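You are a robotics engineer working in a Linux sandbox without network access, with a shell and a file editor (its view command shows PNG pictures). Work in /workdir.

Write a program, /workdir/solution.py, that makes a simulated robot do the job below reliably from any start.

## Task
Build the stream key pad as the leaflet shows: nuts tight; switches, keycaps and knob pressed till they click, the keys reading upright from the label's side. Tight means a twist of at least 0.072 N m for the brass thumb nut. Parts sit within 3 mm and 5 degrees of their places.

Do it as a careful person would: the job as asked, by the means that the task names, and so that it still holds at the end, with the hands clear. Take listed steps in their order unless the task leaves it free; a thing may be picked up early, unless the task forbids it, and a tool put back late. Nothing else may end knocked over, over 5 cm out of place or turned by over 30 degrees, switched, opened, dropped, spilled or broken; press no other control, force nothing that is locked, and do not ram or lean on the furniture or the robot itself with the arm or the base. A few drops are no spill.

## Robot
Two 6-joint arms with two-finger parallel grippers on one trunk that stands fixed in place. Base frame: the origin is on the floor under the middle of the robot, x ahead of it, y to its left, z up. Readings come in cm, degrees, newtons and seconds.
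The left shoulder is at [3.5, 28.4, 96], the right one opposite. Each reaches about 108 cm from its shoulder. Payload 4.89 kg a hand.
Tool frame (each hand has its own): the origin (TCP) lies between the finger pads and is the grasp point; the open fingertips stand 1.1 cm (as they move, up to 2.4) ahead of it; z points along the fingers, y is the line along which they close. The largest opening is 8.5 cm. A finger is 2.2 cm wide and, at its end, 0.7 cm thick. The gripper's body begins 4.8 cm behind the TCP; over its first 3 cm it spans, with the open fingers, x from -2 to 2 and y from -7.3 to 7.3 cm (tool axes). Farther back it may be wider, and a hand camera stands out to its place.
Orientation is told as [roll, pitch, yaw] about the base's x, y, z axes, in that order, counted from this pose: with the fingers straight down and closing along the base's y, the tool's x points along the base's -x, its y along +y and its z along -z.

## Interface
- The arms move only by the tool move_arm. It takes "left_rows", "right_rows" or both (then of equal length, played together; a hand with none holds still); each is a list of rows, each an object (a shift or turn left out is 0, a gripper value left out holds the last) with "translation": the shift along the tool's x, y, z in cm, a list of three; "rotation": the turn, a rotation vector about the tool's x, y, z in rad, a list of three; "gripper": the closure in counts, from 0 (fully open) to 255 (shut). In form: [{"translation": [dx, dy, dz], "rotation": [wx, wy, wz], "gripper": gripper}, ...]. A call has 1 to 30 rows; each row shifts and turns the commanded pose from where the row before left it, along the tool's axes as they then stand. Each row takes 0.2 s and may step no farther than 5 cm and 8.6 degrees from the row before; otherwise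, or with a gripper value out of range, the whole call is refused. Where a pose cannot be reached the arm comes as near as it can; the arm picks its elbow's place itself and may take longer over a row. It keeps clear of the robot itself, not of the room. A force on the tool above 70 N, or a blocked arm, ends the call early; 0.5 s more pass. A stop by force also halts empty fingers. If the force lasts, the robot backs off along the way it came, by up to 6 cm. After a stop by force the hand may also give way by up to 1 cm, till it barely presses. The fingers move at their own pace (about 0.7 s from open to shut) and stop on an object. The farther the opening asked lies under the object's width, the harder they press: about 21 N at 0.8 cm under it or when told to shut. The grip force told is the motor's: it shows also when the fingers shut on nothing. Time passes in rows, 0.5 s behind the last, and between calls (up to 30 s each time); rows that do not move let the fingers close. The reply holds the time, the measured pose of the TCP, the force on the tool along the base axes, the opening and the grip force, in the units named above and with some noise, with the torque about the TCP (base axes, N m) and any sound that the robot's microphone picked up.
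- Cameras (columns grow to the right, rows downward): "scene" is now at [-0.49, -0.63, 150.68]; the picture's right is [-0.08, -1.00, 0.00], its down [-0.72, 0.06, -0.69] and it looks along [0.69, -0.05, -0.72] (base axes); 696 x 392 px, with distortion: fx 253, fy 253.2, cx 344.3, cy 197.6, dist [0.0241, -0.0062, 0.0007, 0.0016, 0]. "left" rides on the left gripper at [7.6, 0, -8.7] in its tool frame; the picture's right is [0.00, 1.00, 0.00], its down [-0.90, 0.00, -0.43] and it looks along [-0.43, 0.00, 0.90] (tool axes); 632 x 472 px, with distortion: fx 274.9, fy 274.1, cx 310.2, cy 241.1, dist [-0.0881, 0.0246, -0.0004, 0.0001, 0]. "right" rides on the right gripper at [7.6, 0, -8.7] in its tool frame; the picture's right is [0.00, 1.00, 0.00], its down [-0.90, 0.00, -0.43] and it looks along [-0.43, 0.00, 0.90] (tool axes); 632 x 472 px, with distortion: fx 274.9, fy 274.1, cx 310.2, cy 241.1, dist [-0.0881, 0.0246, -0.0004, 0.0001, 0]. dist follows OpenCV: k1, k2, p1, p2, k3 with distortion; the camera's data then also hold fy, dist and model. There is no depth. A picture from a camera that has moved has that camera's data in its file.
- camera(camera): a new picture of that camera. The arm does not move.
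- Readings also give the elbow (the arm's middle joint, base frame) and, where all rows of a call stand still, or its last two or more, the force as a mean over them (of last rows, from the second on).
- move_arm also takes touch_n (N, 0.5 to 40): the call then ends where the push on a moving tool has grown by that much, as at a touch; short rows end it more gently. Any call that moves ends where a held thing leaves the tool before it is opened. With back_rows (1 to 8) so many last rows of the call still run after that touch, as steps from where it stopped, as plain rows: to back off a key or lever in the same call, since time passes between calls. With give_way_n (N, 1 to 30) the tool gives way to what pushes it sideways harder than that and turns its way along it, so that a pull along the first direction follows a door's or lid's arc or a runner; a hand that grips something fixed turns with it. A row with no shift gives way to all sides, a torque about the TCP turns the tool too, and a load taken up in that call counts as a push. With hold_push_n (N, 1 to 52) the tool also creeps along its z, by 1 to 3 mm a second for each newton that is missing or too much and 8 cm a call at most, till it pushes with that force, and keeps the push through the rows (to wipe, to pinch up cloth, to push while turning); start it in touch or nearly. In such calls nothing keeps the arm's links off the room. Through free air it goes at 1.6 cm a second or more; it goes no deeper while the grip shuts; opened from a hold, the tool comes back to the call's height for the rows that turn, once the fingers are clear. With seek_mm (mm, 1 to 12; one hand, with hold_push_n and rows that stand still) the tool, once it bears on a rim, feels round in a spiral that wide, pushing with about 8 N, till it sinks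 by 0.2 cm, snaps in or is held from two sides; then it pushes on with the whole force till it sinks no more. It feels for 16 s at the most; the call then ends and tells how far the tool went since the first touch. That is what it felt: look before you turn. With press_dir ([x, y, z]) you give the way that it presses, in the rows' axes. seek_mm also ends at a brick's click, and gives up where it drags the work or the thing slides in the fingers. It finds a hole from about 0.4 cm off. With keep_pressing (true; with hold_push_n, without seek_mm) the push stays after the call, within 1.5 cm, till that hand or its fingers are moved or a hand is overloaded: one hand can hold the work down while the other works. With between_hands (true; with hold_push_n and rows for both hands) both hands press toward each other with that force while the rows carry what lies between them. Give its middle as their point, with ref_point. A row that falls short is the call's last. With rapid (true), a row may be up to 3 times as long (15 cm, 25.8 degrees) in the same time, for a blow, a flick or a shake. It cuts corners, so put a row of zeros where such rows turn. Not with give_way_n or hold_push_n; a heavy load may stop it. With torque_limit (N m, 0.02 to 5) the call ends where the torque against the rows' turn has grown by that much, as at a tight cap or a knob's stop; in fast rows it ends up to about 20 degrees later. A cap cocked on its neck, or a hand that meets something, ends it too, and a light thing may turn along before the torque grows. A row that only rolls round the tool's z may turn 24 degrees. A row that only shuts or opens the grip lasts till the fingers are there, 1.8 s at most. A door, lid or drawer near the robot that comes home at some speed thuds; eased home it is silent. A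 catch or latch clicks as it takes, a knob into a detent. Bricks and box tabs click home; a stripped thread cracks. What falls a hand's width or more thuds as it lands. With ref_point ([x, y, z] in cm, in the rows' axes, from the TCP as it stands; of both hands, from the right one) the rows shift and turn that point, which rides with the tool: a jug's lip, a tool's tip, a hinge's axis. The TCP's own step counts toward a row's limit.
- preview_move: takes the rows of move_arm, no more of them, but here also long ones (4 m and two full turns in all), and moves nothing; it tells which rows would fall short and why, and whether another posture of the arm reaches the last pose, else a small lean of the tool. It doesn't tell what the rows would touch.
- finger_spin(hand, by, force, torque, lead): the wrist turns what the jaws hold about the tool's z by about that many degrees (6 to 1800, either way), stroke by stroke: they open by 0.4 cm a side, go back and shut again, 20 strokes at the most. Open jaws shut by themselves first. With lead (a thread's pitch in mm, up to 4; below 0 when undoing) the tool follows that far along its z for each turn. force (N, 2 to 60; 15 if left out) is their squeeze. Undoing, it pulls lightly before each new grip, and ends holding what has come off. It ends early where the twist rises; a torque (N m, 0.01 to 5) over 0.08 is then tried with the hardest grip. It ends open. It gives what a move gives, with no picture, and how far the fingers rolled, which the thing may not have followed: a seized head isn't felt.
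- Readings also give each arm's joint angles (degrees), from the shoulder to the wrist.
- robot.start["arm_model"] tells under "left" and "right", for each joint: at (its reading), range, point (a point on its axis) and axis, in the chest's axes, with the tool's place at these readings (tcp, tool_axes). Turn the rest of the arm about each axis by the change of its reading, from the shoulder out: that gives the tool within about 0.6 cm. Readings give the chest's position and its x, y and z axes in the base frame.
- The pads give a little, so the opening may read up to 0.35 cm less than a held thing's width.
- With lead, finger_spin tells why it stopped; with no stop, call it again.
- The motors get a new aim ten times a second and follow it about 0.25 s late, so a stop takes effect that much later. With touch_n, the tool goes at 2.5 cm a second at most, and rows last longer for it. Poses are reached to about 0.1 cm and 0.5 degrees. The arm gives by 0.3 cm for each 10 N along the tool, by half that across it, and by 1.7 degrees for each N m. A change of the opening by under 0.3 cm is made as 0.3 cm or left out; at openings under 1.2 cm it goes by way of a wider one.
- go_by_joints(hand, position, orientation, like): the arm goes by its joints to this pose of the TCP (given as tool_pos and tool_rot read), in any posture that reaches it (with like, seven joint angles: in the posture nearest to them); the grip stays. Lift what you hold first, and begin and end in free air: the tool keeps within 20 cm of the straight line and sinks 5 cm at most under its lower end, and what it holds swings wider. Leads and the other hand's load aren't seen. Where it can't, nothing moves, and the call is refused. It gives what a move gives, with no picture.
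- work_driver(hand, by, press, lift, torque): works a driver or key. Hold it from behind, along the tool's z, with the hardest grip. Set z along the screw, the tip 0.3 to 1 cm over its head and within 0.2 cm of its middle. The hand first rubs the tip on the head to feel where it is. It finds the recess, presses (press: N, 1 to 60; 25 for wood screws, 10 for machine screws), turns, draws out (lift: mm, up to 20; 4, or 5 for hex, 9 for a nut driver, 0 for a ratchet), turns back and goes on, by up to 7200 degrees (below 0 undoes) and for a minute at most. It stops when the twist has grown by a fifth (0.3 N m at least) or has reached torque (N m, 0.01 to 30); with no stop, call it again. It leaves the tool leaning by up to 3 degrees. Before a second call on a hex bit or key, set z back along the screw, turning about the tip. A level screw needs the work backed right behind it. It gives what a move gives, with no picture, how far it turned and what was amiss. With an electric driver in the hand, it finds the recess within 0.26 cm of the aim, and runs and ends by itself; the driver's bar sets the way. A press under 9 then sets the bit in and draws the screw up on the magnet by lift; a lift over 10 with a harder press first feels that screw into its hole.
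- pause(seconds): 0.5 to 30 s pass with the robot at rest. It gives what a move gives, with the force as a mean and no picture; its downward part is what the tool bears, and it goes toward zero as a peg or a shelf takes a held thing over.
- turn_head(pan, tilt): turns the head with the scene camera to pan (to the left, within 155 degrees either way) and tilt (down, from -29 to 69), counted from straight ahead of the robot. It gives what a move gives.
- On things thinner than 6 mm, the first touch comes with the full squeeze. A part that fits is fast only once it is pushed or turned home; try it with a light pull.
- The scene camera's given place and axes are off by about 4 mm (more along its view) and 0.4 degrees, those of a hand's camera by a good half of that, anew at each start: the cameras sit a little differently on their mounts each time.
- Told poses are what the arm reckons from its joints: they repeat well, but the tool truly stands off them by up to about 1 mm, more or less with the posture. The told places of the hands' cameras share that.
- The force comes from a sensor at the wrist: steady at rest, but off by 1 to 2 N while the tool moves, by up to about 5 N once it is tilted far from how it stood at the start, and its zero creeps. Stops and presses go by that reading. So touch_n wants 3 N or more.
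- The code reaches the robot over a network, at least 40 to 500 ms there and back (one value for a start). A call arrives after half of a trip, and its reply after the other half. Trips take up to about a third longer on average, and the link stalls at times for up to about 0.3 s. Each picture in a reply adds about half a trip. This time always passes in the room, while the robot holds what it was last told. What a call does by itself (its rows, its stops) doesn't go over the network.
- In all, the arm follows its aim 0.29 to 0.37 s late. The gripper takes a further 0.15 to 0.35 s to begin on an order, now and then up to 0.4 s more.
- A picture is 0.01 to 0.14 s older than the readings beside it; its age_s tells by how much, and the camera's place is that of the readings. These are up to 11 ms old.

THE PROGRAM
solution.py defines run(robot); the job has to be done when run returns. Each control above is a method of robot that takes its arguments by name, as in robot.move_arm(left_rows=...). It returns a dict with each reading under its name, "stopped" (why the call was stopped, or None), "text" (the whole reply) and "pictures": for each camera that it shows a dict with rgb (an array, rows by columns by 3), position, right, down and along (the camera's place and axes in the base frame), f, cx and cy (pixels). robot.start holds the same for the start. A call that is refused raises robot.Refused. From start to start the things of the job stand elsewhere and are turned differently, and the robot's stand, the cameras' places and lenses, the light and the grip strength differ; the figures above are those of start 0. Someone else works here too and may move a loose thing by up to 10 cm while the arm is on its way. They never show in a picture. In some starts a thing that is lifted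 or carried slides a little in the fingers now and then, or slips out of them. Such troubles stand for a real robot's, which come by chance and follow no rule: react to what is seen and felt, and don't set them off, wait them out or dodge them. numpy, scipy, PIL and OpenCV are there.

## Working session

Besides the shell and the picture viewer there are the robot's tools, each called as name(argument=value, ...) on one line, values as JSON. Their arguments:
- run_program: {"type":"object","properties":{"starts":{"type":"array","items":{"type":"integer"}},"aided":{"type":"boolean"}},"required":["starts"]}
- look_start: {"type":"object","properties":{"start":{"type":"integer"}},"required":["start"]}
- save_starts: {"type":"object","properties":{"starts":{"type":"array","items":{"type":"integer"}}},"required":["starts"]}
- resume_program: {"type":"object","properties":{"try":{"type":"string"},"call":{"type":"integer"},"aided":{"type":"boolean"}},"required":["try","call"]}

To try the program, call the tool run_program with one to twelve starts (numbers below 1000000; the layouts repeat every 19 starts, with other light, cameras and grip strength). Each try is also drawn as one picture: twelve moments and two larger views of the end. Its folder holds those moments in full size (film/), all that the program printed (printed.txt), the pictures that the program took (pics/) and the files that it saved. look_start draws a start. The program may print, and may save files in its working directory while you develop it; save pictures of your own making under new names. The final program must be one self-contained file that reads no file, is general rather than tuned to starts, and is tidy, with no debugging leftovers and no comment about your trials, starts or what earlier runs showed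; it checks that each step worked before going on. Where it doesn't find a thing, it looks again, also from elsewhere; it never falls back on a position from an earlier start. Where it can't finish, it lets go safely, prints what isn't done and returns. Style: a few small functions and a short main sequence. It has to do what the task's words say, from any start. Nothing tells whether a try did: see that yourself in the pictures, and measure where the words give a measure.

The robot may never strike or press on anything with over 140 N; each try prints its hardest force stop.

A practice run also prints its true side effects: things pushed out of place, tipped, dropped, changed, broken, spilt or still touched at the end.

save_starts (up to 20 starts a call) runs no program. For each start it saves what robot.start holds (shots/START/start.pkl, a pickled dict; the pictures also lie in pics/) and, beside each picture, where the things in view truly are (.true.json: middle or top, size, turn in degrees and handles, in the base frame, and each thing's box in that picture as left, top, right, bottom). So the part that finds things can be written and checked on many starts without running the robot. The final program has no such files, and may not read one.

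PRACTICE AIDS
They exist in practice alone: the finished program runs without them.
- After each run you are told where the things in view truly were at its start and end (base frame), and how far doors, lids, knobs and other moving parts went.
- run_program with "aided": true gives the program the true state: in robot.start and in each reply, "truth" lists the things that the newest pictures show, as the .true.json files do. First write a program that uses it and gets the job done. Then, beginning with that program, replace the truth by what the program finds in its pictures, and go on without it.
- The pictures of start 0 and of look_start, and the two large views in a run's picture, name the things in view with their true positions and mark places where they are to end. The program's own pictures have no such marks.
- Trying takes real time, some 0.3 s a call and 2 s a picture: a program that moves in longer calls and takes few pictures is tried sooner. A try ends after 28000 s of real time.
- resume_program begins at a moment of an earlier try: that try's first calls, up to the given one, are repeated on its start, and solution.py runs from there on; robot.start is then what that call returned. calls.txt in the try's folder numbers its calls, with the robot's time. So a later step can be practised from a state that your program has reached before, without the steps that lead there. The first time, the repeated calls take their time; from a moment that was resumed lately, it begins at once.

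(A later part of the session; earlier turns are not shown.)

```bash
cd /workdir && cat src/g_bench.py src/h_plan.py src/f_look.py
```

```text
# ---------------------------------------------------------------- what lies where

def solid_part(kind, T):
    """An obstacle: a function that tells how far points stay from the boxes around a part's solids."""
    into, boxes = inv(T), [((s.min(0) + s.max(0)) / 2, np.ptp(s, axis=0) / 2) for s in SHAPES[kind].solids]
    return lambda points: np.min([(np.abs(apply(into, points) - middle) - half).max(-1) for middle, half in boxes], 0)


def solid_cells(mask, top):
    """An obstacle that stands on some cells of the grid and reaches up to `top`."""
    outside, inside = (cv2.distanceTransform(m.astype(np.uint8), cv2.DIST_L2, 3) * CELL for m in (~mask, mask))
    beside, top = outside - inside, np.broadcast_to(top, mask.shape)

    def distance(points):
        cells = ((points[..., 1::-1] - GRID[0, 0, 1::-1]) / (-CELL, CELL)).round().astype(int).clip(0, np.array(mask.shape) - 1)
        cells = cells[..., 0], cells[..., 1]
        return np.maximum(beside[cells], points[..., 2] - top[cells])
    return distance


def clearance(points, obstacles):
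    return np.min([distance(points) for distance in obstacles], 0)


class Bench:
    """What is known of the table: a picture from above, the kit board, the loose long parts and the pad."""

    def __init__(self, robot):
        self.hands = [Hand(robot, 'left'), Hand(robot, 'right')]
        self.picture = self.board = self.bystanders = self.pad = self.working = None
        self.mounted, self.loose, self.homes, self.set_aside = [], {}, {}, []
        self.tries = {}  # for each part, the tool poses at which it has been taken or pushed
        self.ready = False  # whether the pad is known to stand where the hands can work on it

    def take(self, hand):
        """Gives the table to one hand."""
        if self.working not in (hand, None):
            park(self.working)
        self.working = hand
        return hand

    def seat(self, part, turn=0):
        return self.pad @ pose(part.seat, turn)

    def assembly(self):
        return {part: self.seat(part) for part in [BASE] + self.mounted}

    def survey(self, attempt):
        """Looks the whole table over, each attempt from other places."""
        shift = pose(yaw=100 * attempt)[:3, 1] * min(attempt, 3)
        hands = sorted(self.hands[::-1], key=lambda hand: hand is not self.working)
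        views = [view for hand in hands for view in overviews(self.take(hand), shift)]
        self.picture, self.set_aside = mosaic(views), []
        self.board = find_board(self.picture, views)
        self.loose = {part: self.find_long(part, (0.5, 1.5, 2.8), views) for part in LAYERS if part not in self.mounted}
        self.find_pad(views)
        kit = self.covered(1.5) | footprint(apply(self.board, corners('kit board')), 2.0)
        self.bystanders = find_bystanders(self.picture, self.table(-15) & ~kit) & ~kit

    def find_long(self, part, heights, views, guesses=()):
        weight = np.where(footprint(apply(self.board, corners('kit board'))), 1, 0.6)
        T = find_strip(coloured(self.picture, part.colour) * weight)
        return fit_long(part.kind, [*guesses, *(raised(T, BOARD + height - T[2, 3]) for height in heights)], views)[0]

    def buried(self, margin=0.0):
        """Whether a loose layer lies over the pad, or over a margin around it."""
        pad = footprint(apply(self.pad, corners('base')), margin)
        return any((pad & footprint(apply(T, corners(part.kind)))).sum() * CELL ** 2 > 3 for part, T in self.loose.items())

    def find_pad(self, views):
        """Finds the pad anew, unless a loose layer has come to lie over it."""
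        top, known = top_of(self.mounted), self.pad is not None
        if known and self.buried():
            return
        T = self.find_long(top, [top.seat[2]], views, [self.seat(top)] if known else []) @ inv(pose(top.seat))
        if not known or norm(T[:2, 3] - self.pad[:2, 3]) > 0.6 or abs(wrap(yaw_of(T) - yaw_of(self.pad), 180)) > 3:
            self.pad, self.ready = T, False

    def table(self, front):
        """The cells in view that lie behind a line along the kit board."""
        return self.picture.any(2) & (apply(inv(self.board), GRID)[..., 1] > front)

    def covered(self, margin):
        placed = {**self.assembly(), **self.loose}
        return np.any([footprint(apply(T, corners(part.kind)), margin) for part, T in placed.items()], 0)

    def erase(self, part, T):
        """Forgets a part that has been taken up."""
        self.picture[footprint(apply(T, corners(part.kind)), 1.5)] = WOOD
        self.loose.pop(part, None)

    def clutter(self):
        """The cells on which small things lie."""
        rim = ~footprint(apply(self.board, rectangle(57, 23, 0)))
        plain = coloured(self.picture, 'wood') | coloured(self.picture, 'grey') & rim
        rails = np.any([footprint(apply(self.board, rail), 0.5) for rail in SHAPES['rails'].solids], 0)
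        return opened(self.table(-20.5) & ~(plain | rails | self.covered(1.3) | self.bystanders), 4)

    def obstacles(self, part=None, T=None):
        """All that stands on the table and the board, but for one part at T."""
        clutter, placed = self.clutter(), {**({} if part == BASE else self.assembly()), **self.loose}
        if T is not None:
            clutter &= ~footprint(apply(T, corners(part.kind)), 1.3)
        rising = TABLE + 5 + 1.4 * CELL * self.bystanders.cumsum(1)  # the leaflet leans back
        return [solid_part('rails', self.board), solid_cells(self.bystanders, rising), solid_cells(clutter, BOARD + 1.7)] + [
            solid_part(other.kind, at) for other, at in placed.items() if other != part]

    def ground(self):
        """The board and the table, which the fingertips may just brush."""
        return [solid_part('kit board', raised(self.board, -0.1)), lambda points: points[..., 2] - TABLE + 0.1]

    def places(self, part):
        """Where a small part may lie, the likeliest place first."""
        own, dark, ranked = coloured(self.picture, part.colour), coloured(self.picture, 'dark'), []
        for cells in patches(self.clutter()):
            at, area = GRID[cells].mean(0), len(cells[0]) * CELL ** 2
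            share = min(own[cells].mean(), 0.5) + 0.2 * (part.kind == 'switch') * dark[cells].mean()
            doubt = 0.02 * (area + self.ground()[0](at)) + 0.2 * (area < 1.2)
            if share > 0.08 and area < 14:
                ranked.append((doubt - share + 0.002 * (part.kind == 'nut') * self.picture[cells][:, 0].mean(), *at))
        return self.set_aside + [np.array(entry[1:]) for entry in sorted(ranked)[:5]]


# ---------------------------------------------------------------- choosing grasps and places

# part: its pose as the hand will carry it; turn: its yaw on its goal, or None if it has to be set down first
Grasp = namedtuple('Grasp', 'cost tool grip part turn opening', defaults=[None, None])
Push = namedtuple('Push', 'cost tool shift')
Hold = namedtuple('Hold', 'part grip turn')  # grip: the part's pose in the tool frame


def strain(hand, *tools):
    """How awkward the worst of some poses is for an arm."""
    if not all(hand.reaches(tool) for tool in tools):
        return np.inf
    return max((roll / 120) ** 2 + max(0, 2 - slack) for _, slack, roll, _ in map(hand.posture, tools))


def repeats(bench, part, tool):
    """How often a part has been tried with the fingers about there."""
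    def fingers(T):
        return np.r_[T[:3, 3], 2 * T[:3, 2], 2 * np.outer(T[:3, 1], T[:3, 1]).ravel()]
    return sum(np.exp(-norm(fingers(tool) - fingers(tried)) ** 2 / 3) for tried in bench.tries.get(part, []))


def closed_on(grip, middle, less=0):
    """The tool pose of a grip whose fingers point at `middle`, `less` short of the usual depth."""
    return middle @ pose((0, 0, grip.depth - less - fingertip(grip.width)))


def direct_grasps(hand, part, T, goal):
    """Grasps from which a part goes straight to its goal, with the fingers closing across the pad."""
    period = SYMMETRY[part.kind] or 20
    ways = product((0, 1.5, -1.5, 3, -3), (0, 10, -10, 20, -20), (0, 0.15)) if is_long(part) else [(0, 0, 0)]
    ways = [(GRIPS[part.kind], *way) for way in ways] + [(GRIPS['encoder'], SHAFT, 0, 0)] * (part.kind == 'circuit board')
    for (grip, shift, lean, less), side in product(ways, range(0, 360, min(period, 180))):
        tool = closed_on(grip, downward((shift, 0, grip.middle), side, lean), less)
        cost = abs(shift) * (1 + (part == BASE)) + abs(lean) / 8 + 5 * less / grip.middle
        for turn in range(0, 360, period):
            if part.kind == 'nut' or (turn + side) % 180 == 0:
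                end = goal @ pose(yaw=turn) @ tool
                yield Grasp(cost + strain(hand, end, raised(end, 4)), T @ tool, grip, T, turn)


def loose_grasps(part, T):
    """Grasps from which a small part is set down upright, or as nearly so as can be."""
    grip = GRIPS[part.kind]
    for side in range(0, 360, SYMMETRY[part.kind] and 90 or 20):
        across = (T @ pose(yaw=side))[:3, 1]
        slant, yaw = np.degrees(np.arcsin(abs(across[2]))), np.degrees(np.arctan2(-across[0], across[1]))
        for lean, less in product(range(-45, 31, 15), (-0.3, 0, 0.25, 0.5) if slant < 46 else ()):
            tool = closed_on(grip, downward(apply(T, (0, 0, grip.middle)), yaw, lean), less)
            crooked = np.degrees(np.arccos(np.clip(-tool[:3, 2] @ T[:3, 2], -1, 1)))
            left = tilt_of(upright_lean(inv(tool) @ T) @ inv(tool) @ T)
            yield Grasp(10 + (slant + left) / 4 + (crooked + abs(lean)) / 30 + 4 * abs(less + 0.1), tool, grip, T)


def rough_grasps(part, T):
    """Grasps from any side that at least bring an awkwardly lying small part into the open."""
    for yaw in range(0, 360, 15):
        points = apply(pose(yaw=-yaw) @ T, corners(part.kind))
        middle, width = (points.min(0) + points.max(0)) / 2, round(np.ptp(points[:, 1]), 1)
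        for lean, shift, depth in product(range(-30, 46, 15), (0, 0.6, -0.6), (0.35, 0)):
            grip = Grip(width, 0, depth, 0.4)
            tool = pose(yaw=yaw) @ closed_on(grip, downward(middle + (shift, 0, 0), 0, lean))
            yield Grasp(35 + 8 * width + abs(lean) / 8 + 10 * abs(shift) - 15 * depth, tool, grip, T)


def upright_lean(grip):
    """The tool's orientation, at yaw 0, that holds a part most nearly upright."""
    return min((downward((0, 0, 0), 0, lean) for lean in range(-50, 31, 5)), key=lambda R: tilt_of(R @ grip))


def slope_of(T):
    """How steeply a layer rises across its width, towards its y."""
    return np.degrees(np.arcsin(T[2, 1]))


def leans(T):
    """Whether a layer leans on something with one long edge down on the board, where no finger gets beside it."""
    return abs(slope_of(T)) > 8 and T[2, 3] - 2.4 * abs(T[2, 1]) < BOARD + 0.4


def layer_grasps(part, T):
    """Grasps from which a layer is laid down elsewhere: by its edges near an end, or by its faces if it leans steeply."""
    edges, faces, up = GRIPS[part.kind], Grip(thickness(part), 0, 1.1), np.sign(slope_of(T))
    for shift, side in product(range(-7, 8), (0, 180)):
        for less in (0, 0.15) if abs(shift) > 3 else ():
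            tool = closed_on(edges, downward((shift, 0, edges.middle), side), less)
            yield Grasp(abs(shift) + 5 * less / edges.middle, T @ tool, edges, T)
        if abs(slope_of(T)) > 28:
            roll = -up * min(45, 90 - abs(slope_of(T)))
            top = T @ pose((shift, 2.4 * up, faces.width / 2), roll=roll - slope_of(T))
            lying = top @ inv(pose((shift, 0.5 * up, 3.9), roll=-40 * up))  # let go on its lower edge, it falls face up
            yield Grasp(6 + abs(shift), closed_on(faces, top @ downward((0, 0, 0), side)), faces, lying)


def choose_grasp(bench, hand, part, T, goal):
    """The cheapest grasp that the arm reaches and that keeps the fingers off everything else."""
    things, ground, best = bench.obstacles(part, T), bench.ground(), Grasp(200, None, None, None)
    others = () if part == BASE else layer_grasps(part, T) if is_long(part) else chain(loose_grasps(part, T), rough_grasps(part, T))
    options = [(grasp.cost + strain(hand, grasp.tool, backed(grasp.tool, 5)) + 4 * repeats(bench, part, grasp.tool), grasp)
               for grasp in (*direct_grasps(hand, part, T, goal), *others)
               if not (part in LAYERS and leans(T) and grasp.grip == GRIPS[part.kind])]
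    for (cost, grasp), gap in product(sorted(options, key=lambda option: option[0]), (0.7, 0.4, 0.2)):
        if cost < best.cost:
            opening = grasp.grip.width + 2 * gap
            points = apply(grasp.tool, np.r_[hand_points(opening), hand_points(grasp.grip.width - 1.6 * grasp.grip.give)[::3]])
            room = clearance(points, things).min()
            overlap = max(0, -min(room, clearance(points, ground).min()) - 0.02)
            cost += 3 * (0.7 - gap) + 5 * max(0, 0.4 - room) + 150 * overlap
            best = min(best, grasp._replace(cost=cost, opening=opening), key=lambda grasp: grasp.cost)
    return best


def spare_reach(hand, points):
    return min(hand.posture(downward(at))[1] for at in np.reshape(points, (-1, 3)))


def hand_for(bench, at, goal):
    """The hand that reaches a place best; one that also reaches the goal comes first."""
    def merit(hand):
        spare = spare_reach(hand, [*at[:2], HOVER])
        return spare + 100 * (min(spare, spare_reach(hand, [*goal[:2, 3], HOVER])) > 1.5)
    return bench.take(max(bench.hands, key=merit))


def free_spots(bench, obstacles, half_x, half_y, yaws):
    """Poses on the kit board at which a rectangle stays clear of the edges and of all things, each with its room."""
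    area = level_grid(pose((0, 0, 0.3)), half_x, half_y, 0.5).reshape(-1, 3)
    for at, yaw in product(level_grid(bench.board, 27, 12, 1.5).reshape(-1, 3), yaws):
        room = room_at(bench, obstacles, apply(pose(at, yaw), area))
        if room > 0:
            yield pose(at, yaw), room


def room_at(bench, obstacles, points):
    edge = ((30, 15) - np.abs(apply(inv(bench.board), points)[:, :2])).min()
    return min(edge, clearance(points, obstacles).min()) if edge > 0 else edge


def pad_cost(bench, obstacles, T):
    """How badly a pose of the pad suits the work: too far for a hand, too crowded or too near the board's edge."""
    left, right = (spare_reach(hand, apply(T, [(x, 0, HOVER - BOARD) for x in STUDS])) for hand in bench.hands)
    body, sides = (level_grid(T @ pose((0, 0, z)), x, y, 0.7).reshape(-1, 3) for x, y, z in ((8.4, 2.8, 0.3), (4.9, 4.2, 0.9)))
    crowding = max(0, 0.8 - room_at(bench, obstacles, body)) + max(0, -clearance(sides, obstacles).min())
    return 20 * crowding + 100 * (left < 2) + 15 * (right < 2) + 50 * (tilt_of(T) > 2)


def better_pad_pose(bench, in_the_way):
    """Where the pad should be moved to, or None if it may stay."""
    obstacles = bench.obstacles(BASE)
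    cost = pad_cost(bench, obstacles, bench.pad) + 12 * in_the_way
    if cost < 12:
        return None
    spots = [T for T, room in free_spots(bench, obstacles, 9, 3.5, range(0, 180, 15))]
    costs = [pad_cost(bench, obstacles, T) + 0.1 * norm(T[:3, 3] - bench.pad[:3, 3]) + abs(wrap(yaw_of(T) - yaw_of(bench.pad), 180)) / 60
             + sum(0.5 * max(0, 7 - spare_reach(hand, apply(T, [(x, 0, 7) for x in STUDS]))) for hand in bench.hands)
             + (2 + 6 * in_the_way) * max(0, 2.5 - room_at(bench, obstacles, apply(T, corners('base')))) for T in spots]
    return spots[np.argmin(costs)] if spots and min(costs) < cost else None


def sideways_pushes(bench, T):
    """Pushes on the upper edge of a leaning layer that let it down flat: their cost, start and shift."""
    up, deck = np.sign(slope_of(T)), top_of(bench.mounted)
    uphill = up * pose(yaw=yaw_of(T))[:3, 1]
    for offset, height in product(range(-4, 5, 2), (0, deck.seat[2] + thickness(deck))):
        edge = apply(T, (offset, 2.4 * up, 0.3))
        if abs(slope_of(T)) > 8 and edge[2] > BOARD + height:
            yield abs(offset) + height, np.r_[edge[:2], BOARD + height + 0.15] + 1.6 * uphill, -5 * uphill


def endways_pushes(bench, T, obstacles):
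    """Pushes on the end of a layer that make room beside it: their cost, start and shift."""
    body = level_grid(T @ pose((0, 0, 0.2)), 8.4, 2.4, 0.6).reshape(-1, 3)
    sides = level_grid(raised(T, 0.3), 7.6, 3.2, 0.4)[[0, -1]]
    for way, length in product((1, -1), (3, 5, 7, 10)):
        along = way * pose(yaw=yaw_of(T))[:3, 0]
        rubbing = sum(np.mean(clearance(body + k * length * along, obstacles) < -0.1) ** 0.5 for k in (0.3, 0.6, 1))
        beside = clearance(sides + length * along, obstacles).min(0)
        room = max(beside[k:k + 7].min() for k in range(len(beside) - 6))
        overhang = max(0, (np.abs(apply(inv(bench.board), T[:3, 3] + length * along)[:2]) - (28, 12)).max())
        cost = 40 * rubbing + 10 * max(0, 0.7 - room) + 5 * overhang + 0.3 * length + min(abs(slope_of(T)), 15)
        for offset in (0, 0.7, -0.7, 1.4, -1.4):
            end = apply(T, (-way * 8.4, offset, 0))
            yield cost + abs(offset), np.r_[end[:2], max(end[2] - 0.6, BOARD + 0.15)] - 1.7 * along, (length + 0.6) * along


def choose_push(bench, hand, part, T):
    """The cheapest push with the shut fingers that may free a layer."""
    obstacles, options = bench.obstacles(part, T), []
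    for (cost, tip, shift), turn in product([*sideways_pushes(bench, T), *endways_pushes(bench, T, obstacles)], (0, 180)):
        tool = backed(downward(tip, yaw_of(T) + turn), fingertip(0))
        room = min(clearance(apply(tool, hand_points(0)) + k * shift, obstacles).min() for k in (0, 0.3, 0.6, 1))
        cost += 10 + 8 * max(0, 0.4 - room) + 30 * max(0, -room) + 8 * repeats(bench, part, tool)
        options.append(Push(cost + strain(hand, raised(tool, 4), pose(shift) @ tool), tool, shift))
    return min(options, key=lambda push: push.cost)


def resting_poses(bench, hand):
    """Tool poses that lay the held long part down, best first: back where it was, else on a free spot."""
    part, grip, _ = hand.hold
    yield from (bench.homes[part] @ pose(yaw=yaw) @ inv(grip) for yaw in (0, 180) if part in bench.homes)
    spots = free_spots(bench, bench.obstacles(part), 9, 3.5, range(0, 360, 30))
    yield from (T @ inv(grip) for T, room in sorted(spots, key=lambda spot: -spot[1]))


def standing_poses(bench, hand):
    """Tool poses that stand the held small part on a free spot from which it can be taken to its seat, best first."""
    part, grip, _ = hand.hold
    seat, lean, options = bench.seat(part)[:3, 3] + (0, 0, 4), upright_lean(grip), []
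    turns = [pose(yaw=yaw) @ lean for yaw in range(0, 360, 15)]
    turns = [pose(-np.r_[(R @ grip)[:2, 3], apply(R @ grip, corners(part.kind))[:, 2].min()]) @ R for R in turns]
    for spot, room in free_spots(bench, bench.obstacles(), 1, 1, [0]):
        at = spot[:3, 3] + (0, 0, 4)
        onward = max(spare_reach(other, [at, seat]) for other in bench.hands)
        options.append((3 * max(0, 4 - room) + 10 * max(0, 4 - onward) + max(0, 4 - spare_reach(hand, at)) + 0.05 * norm(at - seat), spot))
    for _, spot in sorted(options, key=lambda option: option[0]):
        yield min((spot @ R for R in turns), key=lambda tool: strain(hand, tool, raised(tool, 5)))


def tool_over(bench, hand, part, height, turns=(0, 180)):
    """The handiest tool pose that points down at a part's seat from a height above it."""
    return min((bench.seat(part) @ downward((0, 0, height), turn) for turn in turns), key=lambda tool: strain(hand, raised(tool, 2)))


# ---------------------------------------------------------------- where to look from

def park(hand):
    hand.rise(86)
    hand.move(downward((48, -42 * hand.inward, 96)))


def calibrate(hand, shift):
    """Finds how the hand's camera sits on its mount by viewing the kit board from many sides."""
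    middle, views = shift + (73, -5 * hand.inward, BOARD), []
    for yaw, lean, height in ((-120, 0, 8), (-80, 20, 13), (-40, -15, 7), (0, 25, 14), (0, -10, 11), (40, 15, 7),
                              (80, -15, 13), (120, 10, 8)):
        hand.move(backed(downward(middle, hand.inward * (20 - yaw), lean), height), opening=8.5)
        views.append(hand.look())
    hand.mount_error = align_fingers(views, solve_mount(views, middle))
    hand.gain, hand.calibrated = white_balance(views, middle), True


def overviews(hand, shift):
    if not hand.calibrated:
        calibrate(hand, shift)
    views = []
    for x, y, lean in ((64, 10, 0), (84, 4, 15), (86, 18, 15), (84, 34, 15), (64, 32, 0)):
        hand.move(downward(shift + (x, -y * hand.inward, 96), 0, lean), opening=8.5)
        views.append(hand.look())
    return views


def viewpoint(hand, at, height, yaw):
    """A tool pose that points at a place from `height` above it, leaning outwards no more than it must."""
    heading = hand.posture(downward(at))[0]
    for lean in range(0, 50, 5):
        T = pose(at, heading, -lean) @ downward((0, 0, 0), yaw - heading)
        T = backed(T, height / np.cos(np.radians(lean)))
        if hand.reaches(T):
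            return T
    raise Failed(f'the {hand.side} hand cannot look at {np.round(at)}')


def close_views(hand, at, height, opening):
    heading, views = hand.posture(downward(at))[0], []
    turns = (-70, 0, 70) if hand.posture(hand.pose)[2] > 0 else (70, 0, -70)
    for turn in turns:
        hand.move(viewpoint(hand, at, height, heading + turn), opening=opening)
        views.append(hand.look())
    return views
```

```bash
cd /workdir && grep -n "STEP\|TROUBLE\|grasp \|sits\|clicked\|pressed\|top \|place" runs/024_start127/log.txt | cut -c1-190 | sed -n '60,200p'
```

```text
740:place [86.92, -14.93, 73.1] no
761:place [76.46, -7.69, 75.99] found
762:grasp blue switch right [76.6, -7.68, 75.26] y59.3 t0.0 cost 0.26 open 2.90 turn 0 [0.0, -0.0, 3.06, 0.0, -0.0, -0.0]
784:clicked True -0.08
793:sits blue switch [0.06, -0.0, -0.05, 0.0, 0.0, -0.2] 0.76 0.83 1
794:STEP 7 yellow switch call 602 clock 1305.40
802:place [66.91, -18.89, 73.1] found
803:grasp yellow switch right [66.6, -18.54, 72.81] y49.7 t0.0 cost 0.23 open 2.90 turn 0 [0.0, 0.0, 3.06, 0.0, -0.0, -0.0]
813:TROUBLE Failed('drop')
841:sits yellow switch [-0.0, 0.02, 0.25, 0.0, -0.0, 0.53] 0.43 0.01 1
847:sits yellow switch [0.3, 0.04, -0.89, 0.0, 0.0, -0.27] 0.51 0.00 1
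862:place [69.38, -23.58, 73.1] no
877:place [81.7, -6.8, 73.1] found
878:grasp yellow switch right [81.26, -5.82, 73.74] y85.8 t102.9 cost 37.86 open 1.90 turn None [-2.34, 0.02, 2.26, -0.14, -57.95, -0.49]
900:place [70.77, 0.46, 73.41] found
901:grasp yellow switch left [70.29, 0.05, 72.6] y-143.1 t0.0 cost 0.55 open 2.90 turn 270 [-0.0, 0.0, 3.06, 0.0, -0.0, 90.01]
923:clicked True -0.04
932:sits yellow switch [0.02, 0.02, -0.01, -0.0, 0.0, 0.45] 0.86 0.79 1
933:STEP 8 red keycap call 702 clock 1489.40
943:place [69.25, -7.54, 73.1] found
944:grasp red keycap right [69.17, -7.24, 72.86] y-165.5 t0.0 cost 2.78 open 2.12 turn 0 [0.0, 0.0, 2.55, 0.0, -0.0, 180.01]
954:TROUBLE Failed('drop')
982:sits red keycap [0.01, 0.01, -0.0, -0.0, 0.0, -0.12] 0.00 0.13 1
988:sits red keycap [-0.0, 0.0, 0.0, 0.0, 0.0, -0.0] 0.00 0.13 1
1005:place [74.58, -9.38, 75.99] no
1013:place [77.83, -11.75, 73.54] found
1014:grasp red keycap right [77.29, -11.32, 73.88] y157.1 t94.8 cost 21.32 open 3.12 turn None [-2.35, -0.04, 1.56, 95.95, 0.71, -151.29]
1034:place [67.64, -4.21, 73.41] found
1035:grasp red keycap right [67.67, -4.31, 72.87] y-120.0 t0.0 cost 1.41 open 3.12 turn 0 [0.0, 0.0, 2.55, 0.0, -0.0, 180.01]
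1057:clicked True 0.11
1065:sits red keycap [0.07, -0.05, 0.09, 0.0, 0.0, 0.17] 0.96 0.93 1
1066:STEP 9 blue keycap call 806 clock 1675.00
1074:place [65.93, -10.96, 73.1] found
1075:grasp blue keycap right [65.67, -10.75, 72.87] y-22.7 t0.0 cost 0.23 open 3.12 turn 0 [0.0, 0.0, 2.55, 0.0, -0.0, 0.0]
1085:TROUBLE Failed('drop')
1116:sits blue keycap [0.08, 0.0, 0.22, 0.0, 0.0, 0.61] 0.96 0.93 1
1119:top 0.26
1121:pressed 0.10 True
1124:STEP 10 yellow keycap call 853 clock 1750.80
1132:place [69.4, -23.53, 73.1] found
1133:grasp yellow keycap right [69.16, -23.37, 72.85] y-102.0 t0.0 cost 0.91 open 3.12 turn 0 [0.0, -0.0, 2.55, -0.0, -0.0, 0.0]
1143:TROUBLE Failed('drop')
1172:sits yellow keycap [0.2, -0.0, 0.54, -0.0, 0.0, 2.27] 0.01 0.18 1
1179:sits yellow keycap [0.0, 0.0, 0.0, 0.0, -0.0, 0.0] 0.00 0.19 1
1187:place [72.96, -2.9, 73.1] found
1188:grasp yellow keycap right [73.19, -2.79, 72.87] y61.2 t0.0 cost 10.57 open 3.12 turn None [0.0, -0.0, 2.55, -0.0, 0.0, -90.01]
1210:place [70.62, 0.31, 73.2] found
1211:grasp yellow keycap left [70.46, 0.06, 72.6] y120.7 t0.0 cost 0.74 open 3.12 turn 0 [-0.0, 0.0, 2.55, 0.0, 0.0, 180.01]
1234:clicked True -0.05
1243:sits yellow keycap [0.02, 0.02, 0.03, 0.0, -0.0, 0.71] 0.97 0.89 1
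1244:STEP 11 knob call 947 clock 1911.80
1254:place [86.91, -14.93, 73.1] found
1255:grasp knob right [87.09, -14.82, 72.86] y55.7 t0.0 cost 0.11 open 3.54 turn 40 [-0.0, 0.0, 2.69, -0.0, -0.0, -40.0]
1265:TROUBLE Failed('drop')
1293:sits knob [-0.49, -0.05, 0.48, -0.0, -0.0, -0.0] 0.23 0.79 1
1300:sits knob [-0.08, 0.19, -0.35, -0.0, 0.0, 0.0] 0.25 0.75 1
1321:place [78.05, -3.06, 76.01] found
1322:grasp knob right [78.16, -2.63, 76.6] y79.3 t108.3 cost 25.59 open 3.54 turn None [-1.84, -0.16, 1.18, 110.48, 3.01, -135.45]
1344:place [70.4, 0.46, 73.65] found
1345:grasp knob left [70.2, 0.21, 72.63] y133.7 t0.0 cost 0.46 open 3.54 turn 160 [0.0, 0.0, 2.69, -0.0, -0.0, -160.01]
1367:clicked False -0.13
1376:sits knob [-0.01, -0.01, 0.06, -0.0, 0.0, -0.0] 0.87 0.95 1
1379:top 0.14
1381:pressed 0.00 True
```

```bash
cd /workdir && ls runs/024_start127 runs/024_start127/film | head -50; grep -n "STEP\|TROUBLE\|grasp \|sits\|clicked\|pressed\|top \|place" runs/024_start127/log.txt | cut -c1-190 | sed -n '35,62p'; sed -n '1300,1345p' runs/024_start127/log.txt | cut -c1-260
```

```text
runs/024_start127:
calls.txt
film
film.png
log.txt
pics
printed.txt
shots.pkl
solution.py
states.pkl

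runs/024_start127/film:
00_0s.png
01_52s.png
02_94s.png
03_153s.png
04_244s.png
05_376s.png
06_645s.png
07_974s.png
08_1208s.png
09_1493s.png
10_1747s.png
11_2116s.png
459:sits red switch [-0.02, -0.02, -0.06, 0.0, -0.0, -0.07] 0.43 0.00 1
465:sits red switch [0.26, 0.01, -0.82, 0.0, 0.0, -0.38] 0.50 0.00 1
478:place [69.16, -7.5, 73.1] no
486:place [86.92, -14.93, 73.1] no
505:place [69.16, -7.43, 73.52] no
506:TROUBLE Failed('the red switch is not where it was seen')
534:sits red switch [-0.03, -0.03, -0.04, 0.0, -0.0, 0.27] 0.41 0.00 1
540:sits red switch [0.29, 0.03, -0.89, 0.0, 0.0, -1.14] 0.51 0.00 1
553:place [69.19, -7.53, 73.1] no
561:place [86.9, -14.93, 73.1] no
576:place [68.89, -21.69, 73.1] found
577:grasp red switch right [68.37, -21.62, 74.39] y169.5 t157.0 cost 43.92 open 3.10 turn None [-0.39, 0.7, -1.24, -119.22, -102.66, -6.44]
604:place [80.57, -15.9, 73.65] found
605:grasp red switch right [79.52, -16.25, 73.56] y104.8 t78.3 cost 21.36 open 2.90 turn None [-0.01, 2.02, 1.81, -49.14, -49.29, -79.8]
625:place [80.45, -15.8, 73.43] found
626:grasp red switch right [80.15, -15.83, 72.89] y16.0 t0.0 cost 0.84 open 2.90 turn 90 [0.0, -0.0, 3.06, -0.0, -0.0, -90.01]
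648:clicked True 0.08
657:sits red switch [0.12, -0.03, -0.01, 0.0, 0.0, 0.27] 0.69 0.81 1
658:STEP 6 blue switch call 510 clock 1152.10
673:place [75.19, -29.68, 73.1] found
674:grasp blue switch right [74.92, -29.29, 72.88] y-78.1 t0.0 cost 0.14 open 2.90 turn 270 [0.0, -0.0, 3.06, 0.0, -0.0, 90.01]
684:TROUBLE Failed('drop')
712:sits blue switch [0.06, 0.01, 0.2, -0.0, -0.0, 2.19] 0.38 0.33 1
718:sits blue switch [0.0, -0.12, 0.31, 0.0, 0.0, 1.26] 0.49 0.32 1
732:place [65.89, -11.03, 73.1] no
740:place [86.92, -14.93, 73.1] no
761:place [76.46, -7.69, 75.99] found
762:grasp blue switch right [76.6, -7.68, 75.26] y59.3 t0.0 cost 0.26 open 2.90 turn 0 [0.0, -0.0, 3.06, 0.0, -0.0, -0.0]
sits knob [-0.08, 0.19, -0.35, -0.0, 0.0, 0.0] 0.25 0.75 1
  #994 1994.8 r  [76.85,-5.54,84.78] [-0.2,-0.1,87.8] F[1.9,0.1,-0.8] Tz0.0 w8.5 0.2 
  #995 shot 333
  #996 1997.9 r  [76.84,-5.54,84.79] [0.1,0.0,17.5] F[1.7,0.1,-1.2] Tz0.04 w8.5 0.1 
  #997 shot 334
  #998 2001.1 r  [76.85,-5.55,84.8] [0.1,0.0,-52.4] F[1.8,0.1,-1.0] Tz-0.01 w8.5 0.0 
  #999 shot 335
  #1000 2003.1 r  [77.98,-3.16,83.19] [-0.3,0.0,-50.9] F[2.0,-0.5,-0.8] Tz0.0 w3.64 0.0 
  #1001 shot 336
  #1002 2006.3 r  [77.99,-3.17,83.22] [-0.2,-0.1,19.1] F[1.9,-0.2,-0.8] Tz0.0 w3.64 0.1 
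  #1003 shot 337
  #1004 2009.4 r  [78.01,-3.17,83.2] [0.0,0.2,88.6] F[1.7,0.1,-0.6] Tz0.0 w3.64 0.1 
  #1005 shot 338
  small knob [78.16, -2.63, 76.6] y79.3 t108.3 0.78
  small nut [77.46, -5.16, 76.01] y-25.4 t107.2 0.37
  small red switch [77.62, -3.44, 77.72] y-123.4 t171.3 0.73
  small blue switch [77.62, -3.44, 77.72] y-123.4 t171.3 0.73
  small yellow switch [77.05, -4.82, 76.18] y58.9 t17.8 0.66
  small red keycap [78.05, -3.06, 76.01] y0.0 t0.0 0.00
  small blue keycap [78.05, -3.06, 76.01] y0.0 t0.0 0.00
  small yellow keycap [77.11, -5.05, 75.99] y60.4 t0.0 0.94
place [78.05, -3.06, 76.01] found
grasp knob right [78.16, -2.63, 76.6] y79.3 t108.3 cost 25.59 open 3.54 turn None [-1.84, -0.16, 1.18, 110.48, 3.01, -135.45]
  #1006 2026.0 r  [76.31,-6.06,81.38] [0.1,-30.1,63.1] F[1.6,0.9,-0.8] Tz0.06 w3.64 0.1 
  #1007 2027.3 r  [76.79,-5.08,79.63] [0.1,-30.0,63.2] F[1.5,0.6,-0.8] Tz0.07 w3.64 0.0 
  #1008 2029.2 r {'touch_n': 4} [77.33,-4.3,77.85] [0.1,-30.0,63.2] F[1.6,0.8,-0.8] Tz0.06 w3.64 0.0 
  #1009 2031.4 r  [77.36,-4.31,77.87] [-0.1,-30.1,62.8] F[4.7,0.5,-0.7] Tz0.08 w2.13 22.3 
  #1010 2032.3 r  [77.36,-4.31,77.87] [-0.1,-30.1,62.8] F[4.7,0.5,-0.7] Tz0.07 w2.13 22.2 
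  #1011 2033.7 r  [77.34,-4.27,80.21] [0.0,-30.0,62.7] F[1.3,1.0,-0.8] Tz0.01 w2.13 22.6 
  #1012 2038.1 r  [71.36,-0.29,80.25] [0.1,50.1,-29.5] F[4.7,1.0,-2.7] Tz0.39 w2.13 22.4 
  #1013 2039.5 r  [71.4,-0.33,77.02] [0.2,50.0,-29.9] F[4.3,1.4,-2.7] Tz0.37 w2.13 22.1 
  #1014 2041.7 r {'touch_n': 3} [71.42,-0.34,75.13] [0.1,50.1,-29.9] F[4.9,1.1,-2.3] Tz0.38 w2.13 22.3 stopped in row 8 (right hand): touch
  #1015 2043.0 r  [71.42,-0.34,75.12] [0.2,50.0,-29.9] F[4.4,1.2,-2.5] Tz0.39 w3.43 0.0 
  #1016 2044.4 r  [73.09,-1.36,76.77] [0.2,50.0,-29.9] F[4.5,1.0,-3.2] Tz0.38 w3.43 0.0 
  #1017 2045.7 r  [73.12,-1.34,80.22] [0.2,50.0,-29.9] F[4.3,1.0,-3.2] Tz0.33 w3.43 0.0 
  #1018 2047.3 r  [73.11,-1.3,85.84] [0.1,50.0,-29.9] F[4.3,1.2,-3.4] Tz0.38 w3.43 0.1 
  #1019 2050.7 r  [47.84,-42.08,95.95] [0.2,0.1,-0.1] F[2.3,0.1,-1.1] Tz0.04 w3.43 0.0 
  #1020 2054.4 l  [70.53,0.48,80.92] [0.0,0.1,-92.6] F[-1.1,1.2,-0.9] Tz0.01 w3.64 0.0 
  #1021 shot 339
  #1022 2057.5 l  [70.53,0.47,80.94] [0.1,0.2,-22.8] F[-0.2,0.8,-1.6] Tz0.01 w3.67 0.1 
  #1023 shot 340
  #1024 2060.7 l  [70.54,0.47,80.96] [-0.1,-0.1,47.6] F[-1.0,0.6,-1.5] Tz-0.01 w3.64 0.1 
  #1025 shot 341
  small knob [70.2, 0.21, 72.63] y133.7 t0.0 0.90
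place [70.4, 0.46, 73.65] found
grasp knob left [70.2, 0.21, 72.63] y133.7 t0.0 cost 0.46 open 3.54 turn 160 [0.0, 0.0, 2.69, -0.0, -0.0, -160.01]
```

```bash
cd /workdir && cat tools/at.py; cat src/c_vision.py
```

```text
# at.py zoom box cols run:pattern:nth:back ...   shows the shot(s) taken before the nth log line that matches
exec(open('/workdir/tools/dev.py').read())
import re
def shot_before(run, pat, nth, back=0):
    L=open(glob.glob(f'/workdir/runs/{run}*/log.txt')[0]).read().split('\n'); last=None; n=0
    for l in L:
        m=re.match(r'  #\d+ shot (\d+)',l)
        if m: last=int(m[1])
        elif re.search(pat,l):
            if n==nth: return last-back
            n+=1
_C={}
def view_of(run,i):
    if run not in _C: _C.clear(); _C[run]=load(run)
    s=_C[run][i]; p=dict(s['pic']); p['rgb']=cv2.imdecode(np.frombuffer(s['png'],np.uint8),1)
    v=View(p,s['opening'],s['err'],s['gain']); v.info=s; v.pic=p
    v.fits=[(SHAPES[n] if isinstance(n,str) else Shape(*n),T,q) for n,T,q in s['fits']]; return v
if sys.argv[0].endswith('at.py'):
    k=float(sys.argv[1]); box=tuple(int(a) for a in sys.argv[2].split(',')); ims=[]; names=[]
    for a in sys.argv[4:]:
        run,pat,nth,back=a.split(':'); i=shot_before(run,pat,int(nth),int(back)); v=view_of(run,i)
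        ims.append(shot(v,k,box,last=1,fits=not os.environ.get('NOFIT'))); names.append(f'{run[-2:]} #{i}')
    sheet(ims,int(sys.argv[3]),'/workdir/scratch/a.png',names)


# ---------------------------------------------------------------- pictures and model fitting

class View:
    """A picture of a hand's camera. `hidden` marks what the hand, or what it holds, covers."""

    def __init__(self, picture, opening, mount_error, gain):
        self.rgb = (picture['rgb'] * gain).astype(np.float32)
        self.focal = np.array([picture['f'], picture['fy']])
        self.centre = np.array([picture['cx'], picture['cy']])
        self.dist = np.array(picture['dist'], float)
        self.told = pose(picture['position'])
        self.told[:3, :3] = Rotation.from_matrix(np.c_[picture['right'], picture['down'], picture['along']]).as_matrix()
        self.tool = self.told @ inv(MOUNT)
        self.pose = self.told @ mount_error
        self.hidden = self.silhouette(hand_solids(opening), self.tool)

    def project(self, points):
        c = (np.asarray(points, float) - self.pose[:3, 3]) @ self.pose[:3, :3]
        x, y = np.moveaxis(c[..., :2] / np.maximum(c[..., 2:], 0.3), -1, 0)
        r = np.minimum(x * x + y * y, 3.0)
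        k1, k2, p1, p2 = self.dist[:4]
        k = 1 + r * (k1 + r * k2)
        bent = [x * k + 2 * p1 * x * y + p2 * (r + 2 * x * x), y * k + p1 * (r + 2 * y * y) + 2 * p2 * x * y]
        return np.stack(bent, -1) * self.focal + self.centre

    def rays(self, pixels):
        """Unit directions in the camera's own axes."""
        flat = (np.reshape(pixels, (-1, 1, 2)) - self.centre) / self.focal
        d = np.c_[cv2.undistortPoints(flat, np.eye(3), self.dist)[:, 0], np.ones(len(flat))]
        return d / norm(d, axis=1)[:, None]

    def on_level(self, pixels, z):
        d = self.rays(pixels) @ self.pose[:3, :3].T
        return self.pose[:3, 3] + d * (z - self.pose[2, 3]) / np.minimum(d[:, 2:], -1e-3)

    def sample(self, pixels, image=None):
        u, v = np.moveaxis(pixels.astype(np.float32), -1, 0)
        return cv2.remap(self.rgb if image is None else image, u, v, cv2.INTER_CUBIC, borderMode=cv2.BORDER_REPLICATE)

    def shows(self, pixels):
        size = np.array(self.hidden.shape[::-1])
        at = np.clip(pixels, 0, size - 1).astype(int)
        return ((pixels > 4) & (pixels < size - 5)).all(-1) & (self.hidden[at[..., 1], at[..., 0]] == 0)

    def silhouette(self, solids, T):
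        mask = np.zeros(self.rgb.shape[:2], np.uint8)
        for solid in solids:
            hull = cv2.convexHull(self.project(apply(T, solid)).round().astype(np.int32))
            cv2.fillConvexPoly(mask, hull, 1)
            cv2.polylines(mask, [hull], True, 1, 7)
        return mask

    def without(self, solids, T, but=()):
        """This view with what some solids cover marked as hidden."""
        view = copy(self)
        view.hidden = self.hidden | (self.silhouette(solids, T) > self.silhouette(but, T))
        return view


def steady_view(views):
    """The last of some views, showing clearly only what is the same in all: the hand and what it holds."""
    view = copy(views[-1])
    view.rgb = np.median([v.rgb for v in views], 0)
    return view


def outline(shape, T, view):
    """Points along the edges of a shape that the view should show, and the edges' directions (part's frame)."""
    def flat(points):
        c = apply(inv(view.pose) @ T, points)
        return c[:, :2] / np.maximum(c[:, 2:], 0.3) * view.focal

    loops = [s[cv2.convexHull(flat(s).astype(np.float32), returnPoints=False).ravel()] for s in shape.solids] + list(shape.rims)
    levels = [(s[:, 2].min() + s[:, 2].max()) / 2 for s in (*shape.solids, *shape.rims)]
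    eye = (inv(T) @ view.pose)[2, 3]
    points, directions = [], []
    for loop, level in zip(loops, levels):
        sides = np.roll(loop, -1, 0) - loop
        length = norm(flat(loop + sides) - flat(loop), axis=1)
        ends = np.r_[0, np.cumsum(length)]
        along = np.arange(1, ends[-1], max(2, ends[-1] / 120))
        i = np.searchsorted(ends, along) - 1
        p = loop[i] + ((along - ends[i]) / length[i])[:, None] * sides[i]
        keep = (length[i] < 8) | (np.minimum(along - ends[i], ends[i + 1] - along) > 1.5)
        for cover, cover_level in zip(loops[:len(shape.solids)], levels):
            if (cover_level - level) * (eye - level) > 0:
                corners = flat(cover)
                d = np.roll(corners, -1, 0) - corners
                out = np.c_[d[:, 1], -d[:, 0]] / (norm(d, axis=1)[:, None] + 1e-9)
                keep &= ((flat(p)[:, None] - corners) * out).sum(2).max(1) > 0.3
        points.append(p[keep])
        directions.append(sides[i][keep] / norm(sides[i][keep], axis=1)[:, None])
    return np.concatenate(points), np.concatenate(directions)


def find_edges(shape, T, view, reach):
    """For each outline point in view: the nearest clear edge in the picture, its normal and its weight."""
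    points, directions = outline(shape, T, view)
    seen = view.shows(view.project(apply(T, points)))
    points, directions = points[seen], directions[seen]
    if not len(points):
        return points, np.zeros((0, 2)), np.zeros((0, 2)), np.zeros(0)
    pixels = view.project(apply(T, points))
    along = view.project(apply(T, points + 0.01 * directions)) - pixels
    along /= norm(along, axis=1)[:, None] + 1e-12
    normal = along[:, ::-1] * [1, -1]
    steps = np.arange(-reach - 1, reach + 1.01, 0.5)
    line = pixels[:, None] + steps[:, None] * normal[:, None]
    colour = sum(view.sample(line + a * along[:, None]) for a in (-1, 0, 1)) / 3
    slope = norm(colour[:, 2:] - colour[:, :-2], axis=2)
    before, here, after, steps = slope[:, :-2], slope[:, 1:-1], slope[:, 2:], steps[2:-2]
    score = (here >= before) * (here > after) * np.sqrt(here) * np.exp(-(steps / reach) ** 2)
    best = np.arange(len(points)), score.argmax(1)
    shift = steps[best[1]] + 0.25 * np.clip((before - after) / np.minimum(before + after - 2 * here, -1e-6), -1, 1)[best]
    weight = (score[best] > 0) * np.clip((here[best] - 4) / 12, 0, 1)
    return points, pixels + shift[:, None] * normal, normal, weight


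FIXED = 1e-5
FREE = (0.5, 0.5, 0.5, 0.2, 0.2, 0.2)
LEVEL = (1, 1, 0.3, FIXED, FIXED, 0.2)
PLANAR = (1, 1, FIXED, FIXED, FIXED, 0.2)


def fit(shape, T, views, slack, reaches=(6, 4, 3, 2, 1.5)):
    """Moves a pose, within `slack` (cm and rad, part's axes), onto the pictures' edges.

    Returns it with the share of the outline that lies on an edge."""
    first, stiffness, share = T, 1 / np.square(slack), 0.0
    for reach in reaches:
        edges = [(view, *find_edges(shape, T, view, reach)) for view in views]
        weight = np.concatenate([e[4] for e in edges])
        if len(weight) < 12:
            return T, 0.0

        def misses(at):
            return np.concatenate([((v.project(apply(at, p)) - found) * n).sum(1) for v, p, found, n, _ in edges])

        miss = misses(T)
        J = np.stack([misses(T @ twist(d)) - miss for d in 1e-4 * np.eye(6)], 1) / 1e-4
        step, drift = np.zeros(6), untwist(inv(first) @ T)
        for width in (reach, reach / 2, reach / 3, reach / 4):
            w = weight / (1 + ((miss + J @ step) / width) ** 2)
            step = -np.linalg.solve((J.T * w) @ J + np.diag(stiffness), (J.T * w) @ miss + stiffness * drift)
        T = T @ twist(step)
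        share = np.mean(weight / (1 + (miss + J @ step) ** 2))
    return T, share


def best_fit(shape, guesses, *how):
    return max((fit(shape, T, *how) for T in guesses), key=lambda found: found[1])


def level_grid(T, half_x, half_y, step):
    """Points in the x-y plane of a pose, as a picture seen from above with x to the right."""
    x, y = np.meshgrid(np.arange(-half_x, half_x + 1e-6, step), np.arange(half_y, -half_y - 1e-6, -step))
    return apply(T, np.stack([x, y, 0 * x], -1))


def landmarks(view, middle):
    """Small features around a place: where they seem to lie, their rays and their looks."""
    grid = level_grid(pose(middle), 15, 15, 0.06)
    pixels = view.project(grid)
    grey = cv2.cvtColor(view.sample(pixels).clip(0, 255).astype(np.uint8), cv2.COLOR_RGB2GRAY)
    mask = cv2.erode(view.shows(pixels).astype(np.uint8), np.ones((15, 15)))
    sift = cv2.SIFT_create(600, contrastThreshold=0.015, enable_precise_upscale=True)
    spots = [cv2.KeyPoint(*k.pt, k.size, 0, 0, k.octave) for k in sift.detect(grey, mask) if k.size < 12]
    spots, looks = sift.compute(grey, list({k.pt: k for k in spots}.values()))
    if not spots:
        raise Failed('the camera shows nothing to calibrate on')
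    places = grid[0, 0] + np.array([(k.pt[0], -k.pt[1], 0) for k in spots]) * 0.06
    return places, view.rays(view.project(places)), looks


def solve_mount(views, middle):
    """How the camera sits off its told place, from features that several views share."""
    marks, pairs = [landmarks(view, middle) for view in views], []
    for i, (places, rays, looks) in enumerate(marks):
        for j, (other_places, other_rays, other_looks) in enumerate(marks[:i]):
            unlike = cdist(looks, other_looks) + 1e3 * (cdist(places, other_places) > 1.5)
            pairs += [(i, j, rays[a], other_rays[b]) for a, b in enumerate(unlike.argmin(1))
                      if unlike[a, b] < 200 and unlike[:, b].argmin() == a]
    if len(pairs) < 40:
        raise Failed('too few features to calibrate the camera')
    i, j, a, b = map(np.array, zip(*pairs))
    spread = np.array([0.25] * 3 + [0.005] * 3)

    def misses(error):
        cameras = np.array([view.told @ twist(error) for view in views])
        one, two = (np.einsum('nij,nj->ni', cameras[k, :3, :3], d) for k, d in ((i, a), (j, b)))
        across = np.cross(cameras[i, :3, 3] - cameras[j, :3, 3], two)
        return np.r_[(one * across).sum(1) / norm(across, axis=1) / 0.0015, error / spread]

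    error = np.zeros(6)
    for scale in (8, 3, 1):
        error = least_squares(misses, error, loss='cauchy', f_scale=scale, x_scale=spread).x
    return twist(error)


def align_fingers(views, mount_error):
    """Shifts a camera's mount error so that the open fingers appear where they are."""
    view = steady_view(views)
    view.hidden, view.pose = 0 * view.hidden, view.told @ mount_error
    T, share = fit(Shape([], [FINGER, FINGER * (1, -1, 1)]), view.tool, [view], (0.5, 0.5, 0.5, FIXED, FIXED, FIXED))
    if share < 0.6:
        raise Failed('the fingers do not show clearly')
    return inv(T @ MOUNT) @ view.pose


WOOD = (178, 155, 124)


def white_balance(views, middle):
    """The gains that give the kit board's wood its known colour, and so turn the white table grey at 200."""
    pixels = [view.project(level_grid(pose(middle), 7, 10, 0.3)) for view in views]
    return WOOD / np.median(np.concatenate([v.sample(p)[v.shows(p)] for v, p in zip(views, pixels)]), 0)
```

View /workdir/runs/024_start127/film.png

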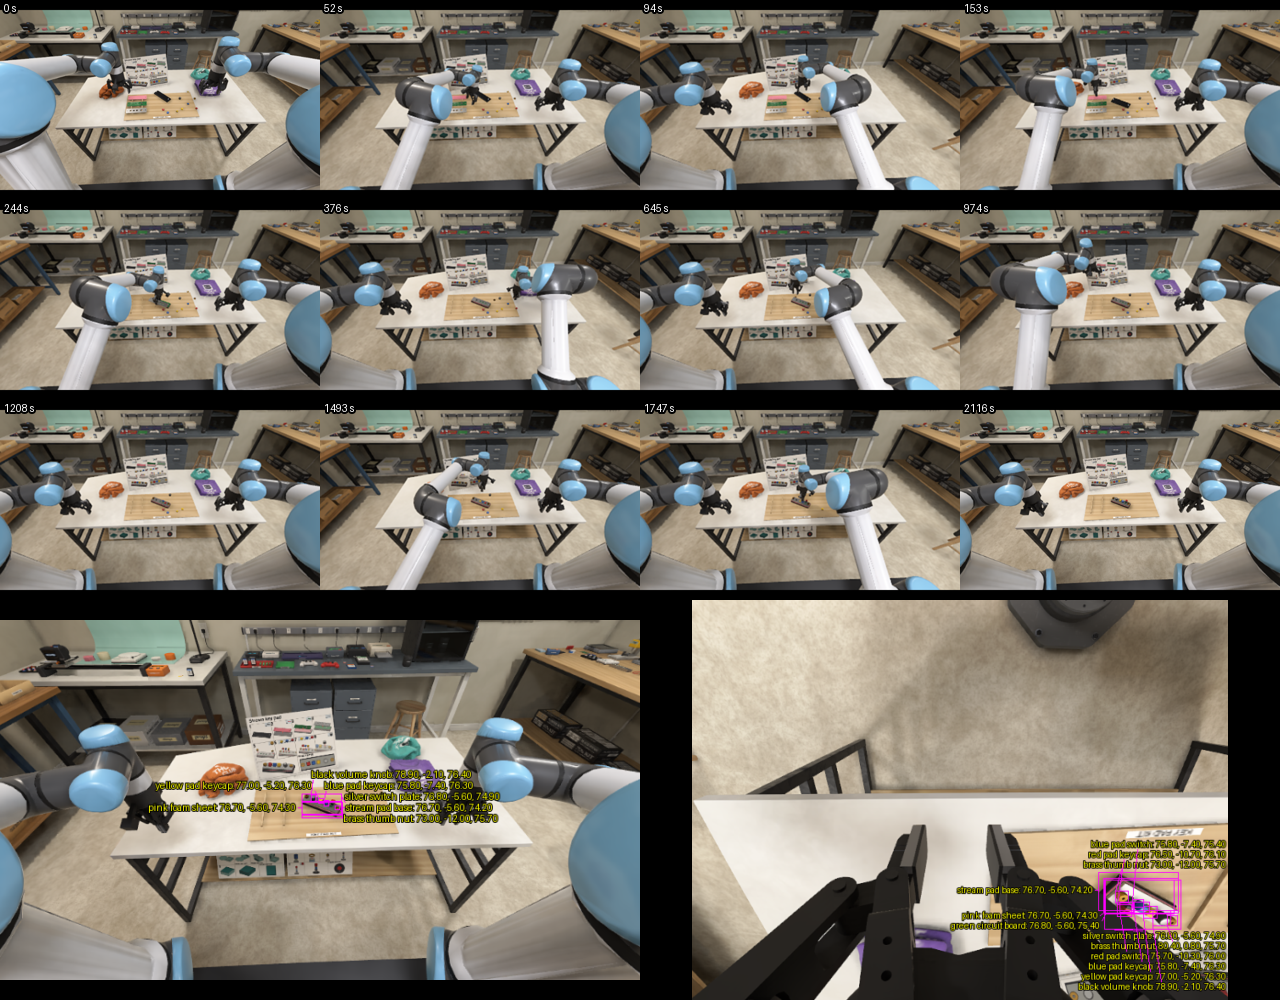

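```bash
cd /workdir && NOFIT=1 python3 tools/at.py 1.2 100,60,530,380 3 '024_start127:sits red switch.*0.81:0:0' '024_start127:clicked True -0.08:0:-1' '024_start127:sits yellow switch.*0.79:0:0' '024_start127:sits red keycap.*0.93:0:0' '024_start127:sits blue keycap:0:0' '024_start127:sits yellow keycap.*0.89:0:0' '024_start127:sits knob:0:0' '024_start127:place \[78.05:0:3' '024_start127:sits knob.*0.95:0:0'; tail -5 runs/024_start127/log.txt | cut -c1-200
```

```text
  #1054 2109.9 l  [78.92,-2.1,82.04] [0.1,0.0,59.6] F[-0.6,0.7,-1.2] Tz0.0 w0.0 18.5 
  #1055 2111.2 l  [78.86,-2.1,85.98] [0.1,0.0,59.5] F[-0.4,1.0,-1.5] Tz0.0 w0.0 18.6 
  #1056 2114.6 l  [47.98,42.05,95.95] [0.0,0.0,0.0] F[-0.9,0.8,-1.1] Tz0.01 w0.0 18.5 
  #1057 2115.7 r  [47.86,-42.12,95.94] [0.2,0.1,-0.1] F[1.6,0.5,-1.0] Tz-0.01 w3.43 0.2 
real 3776
```

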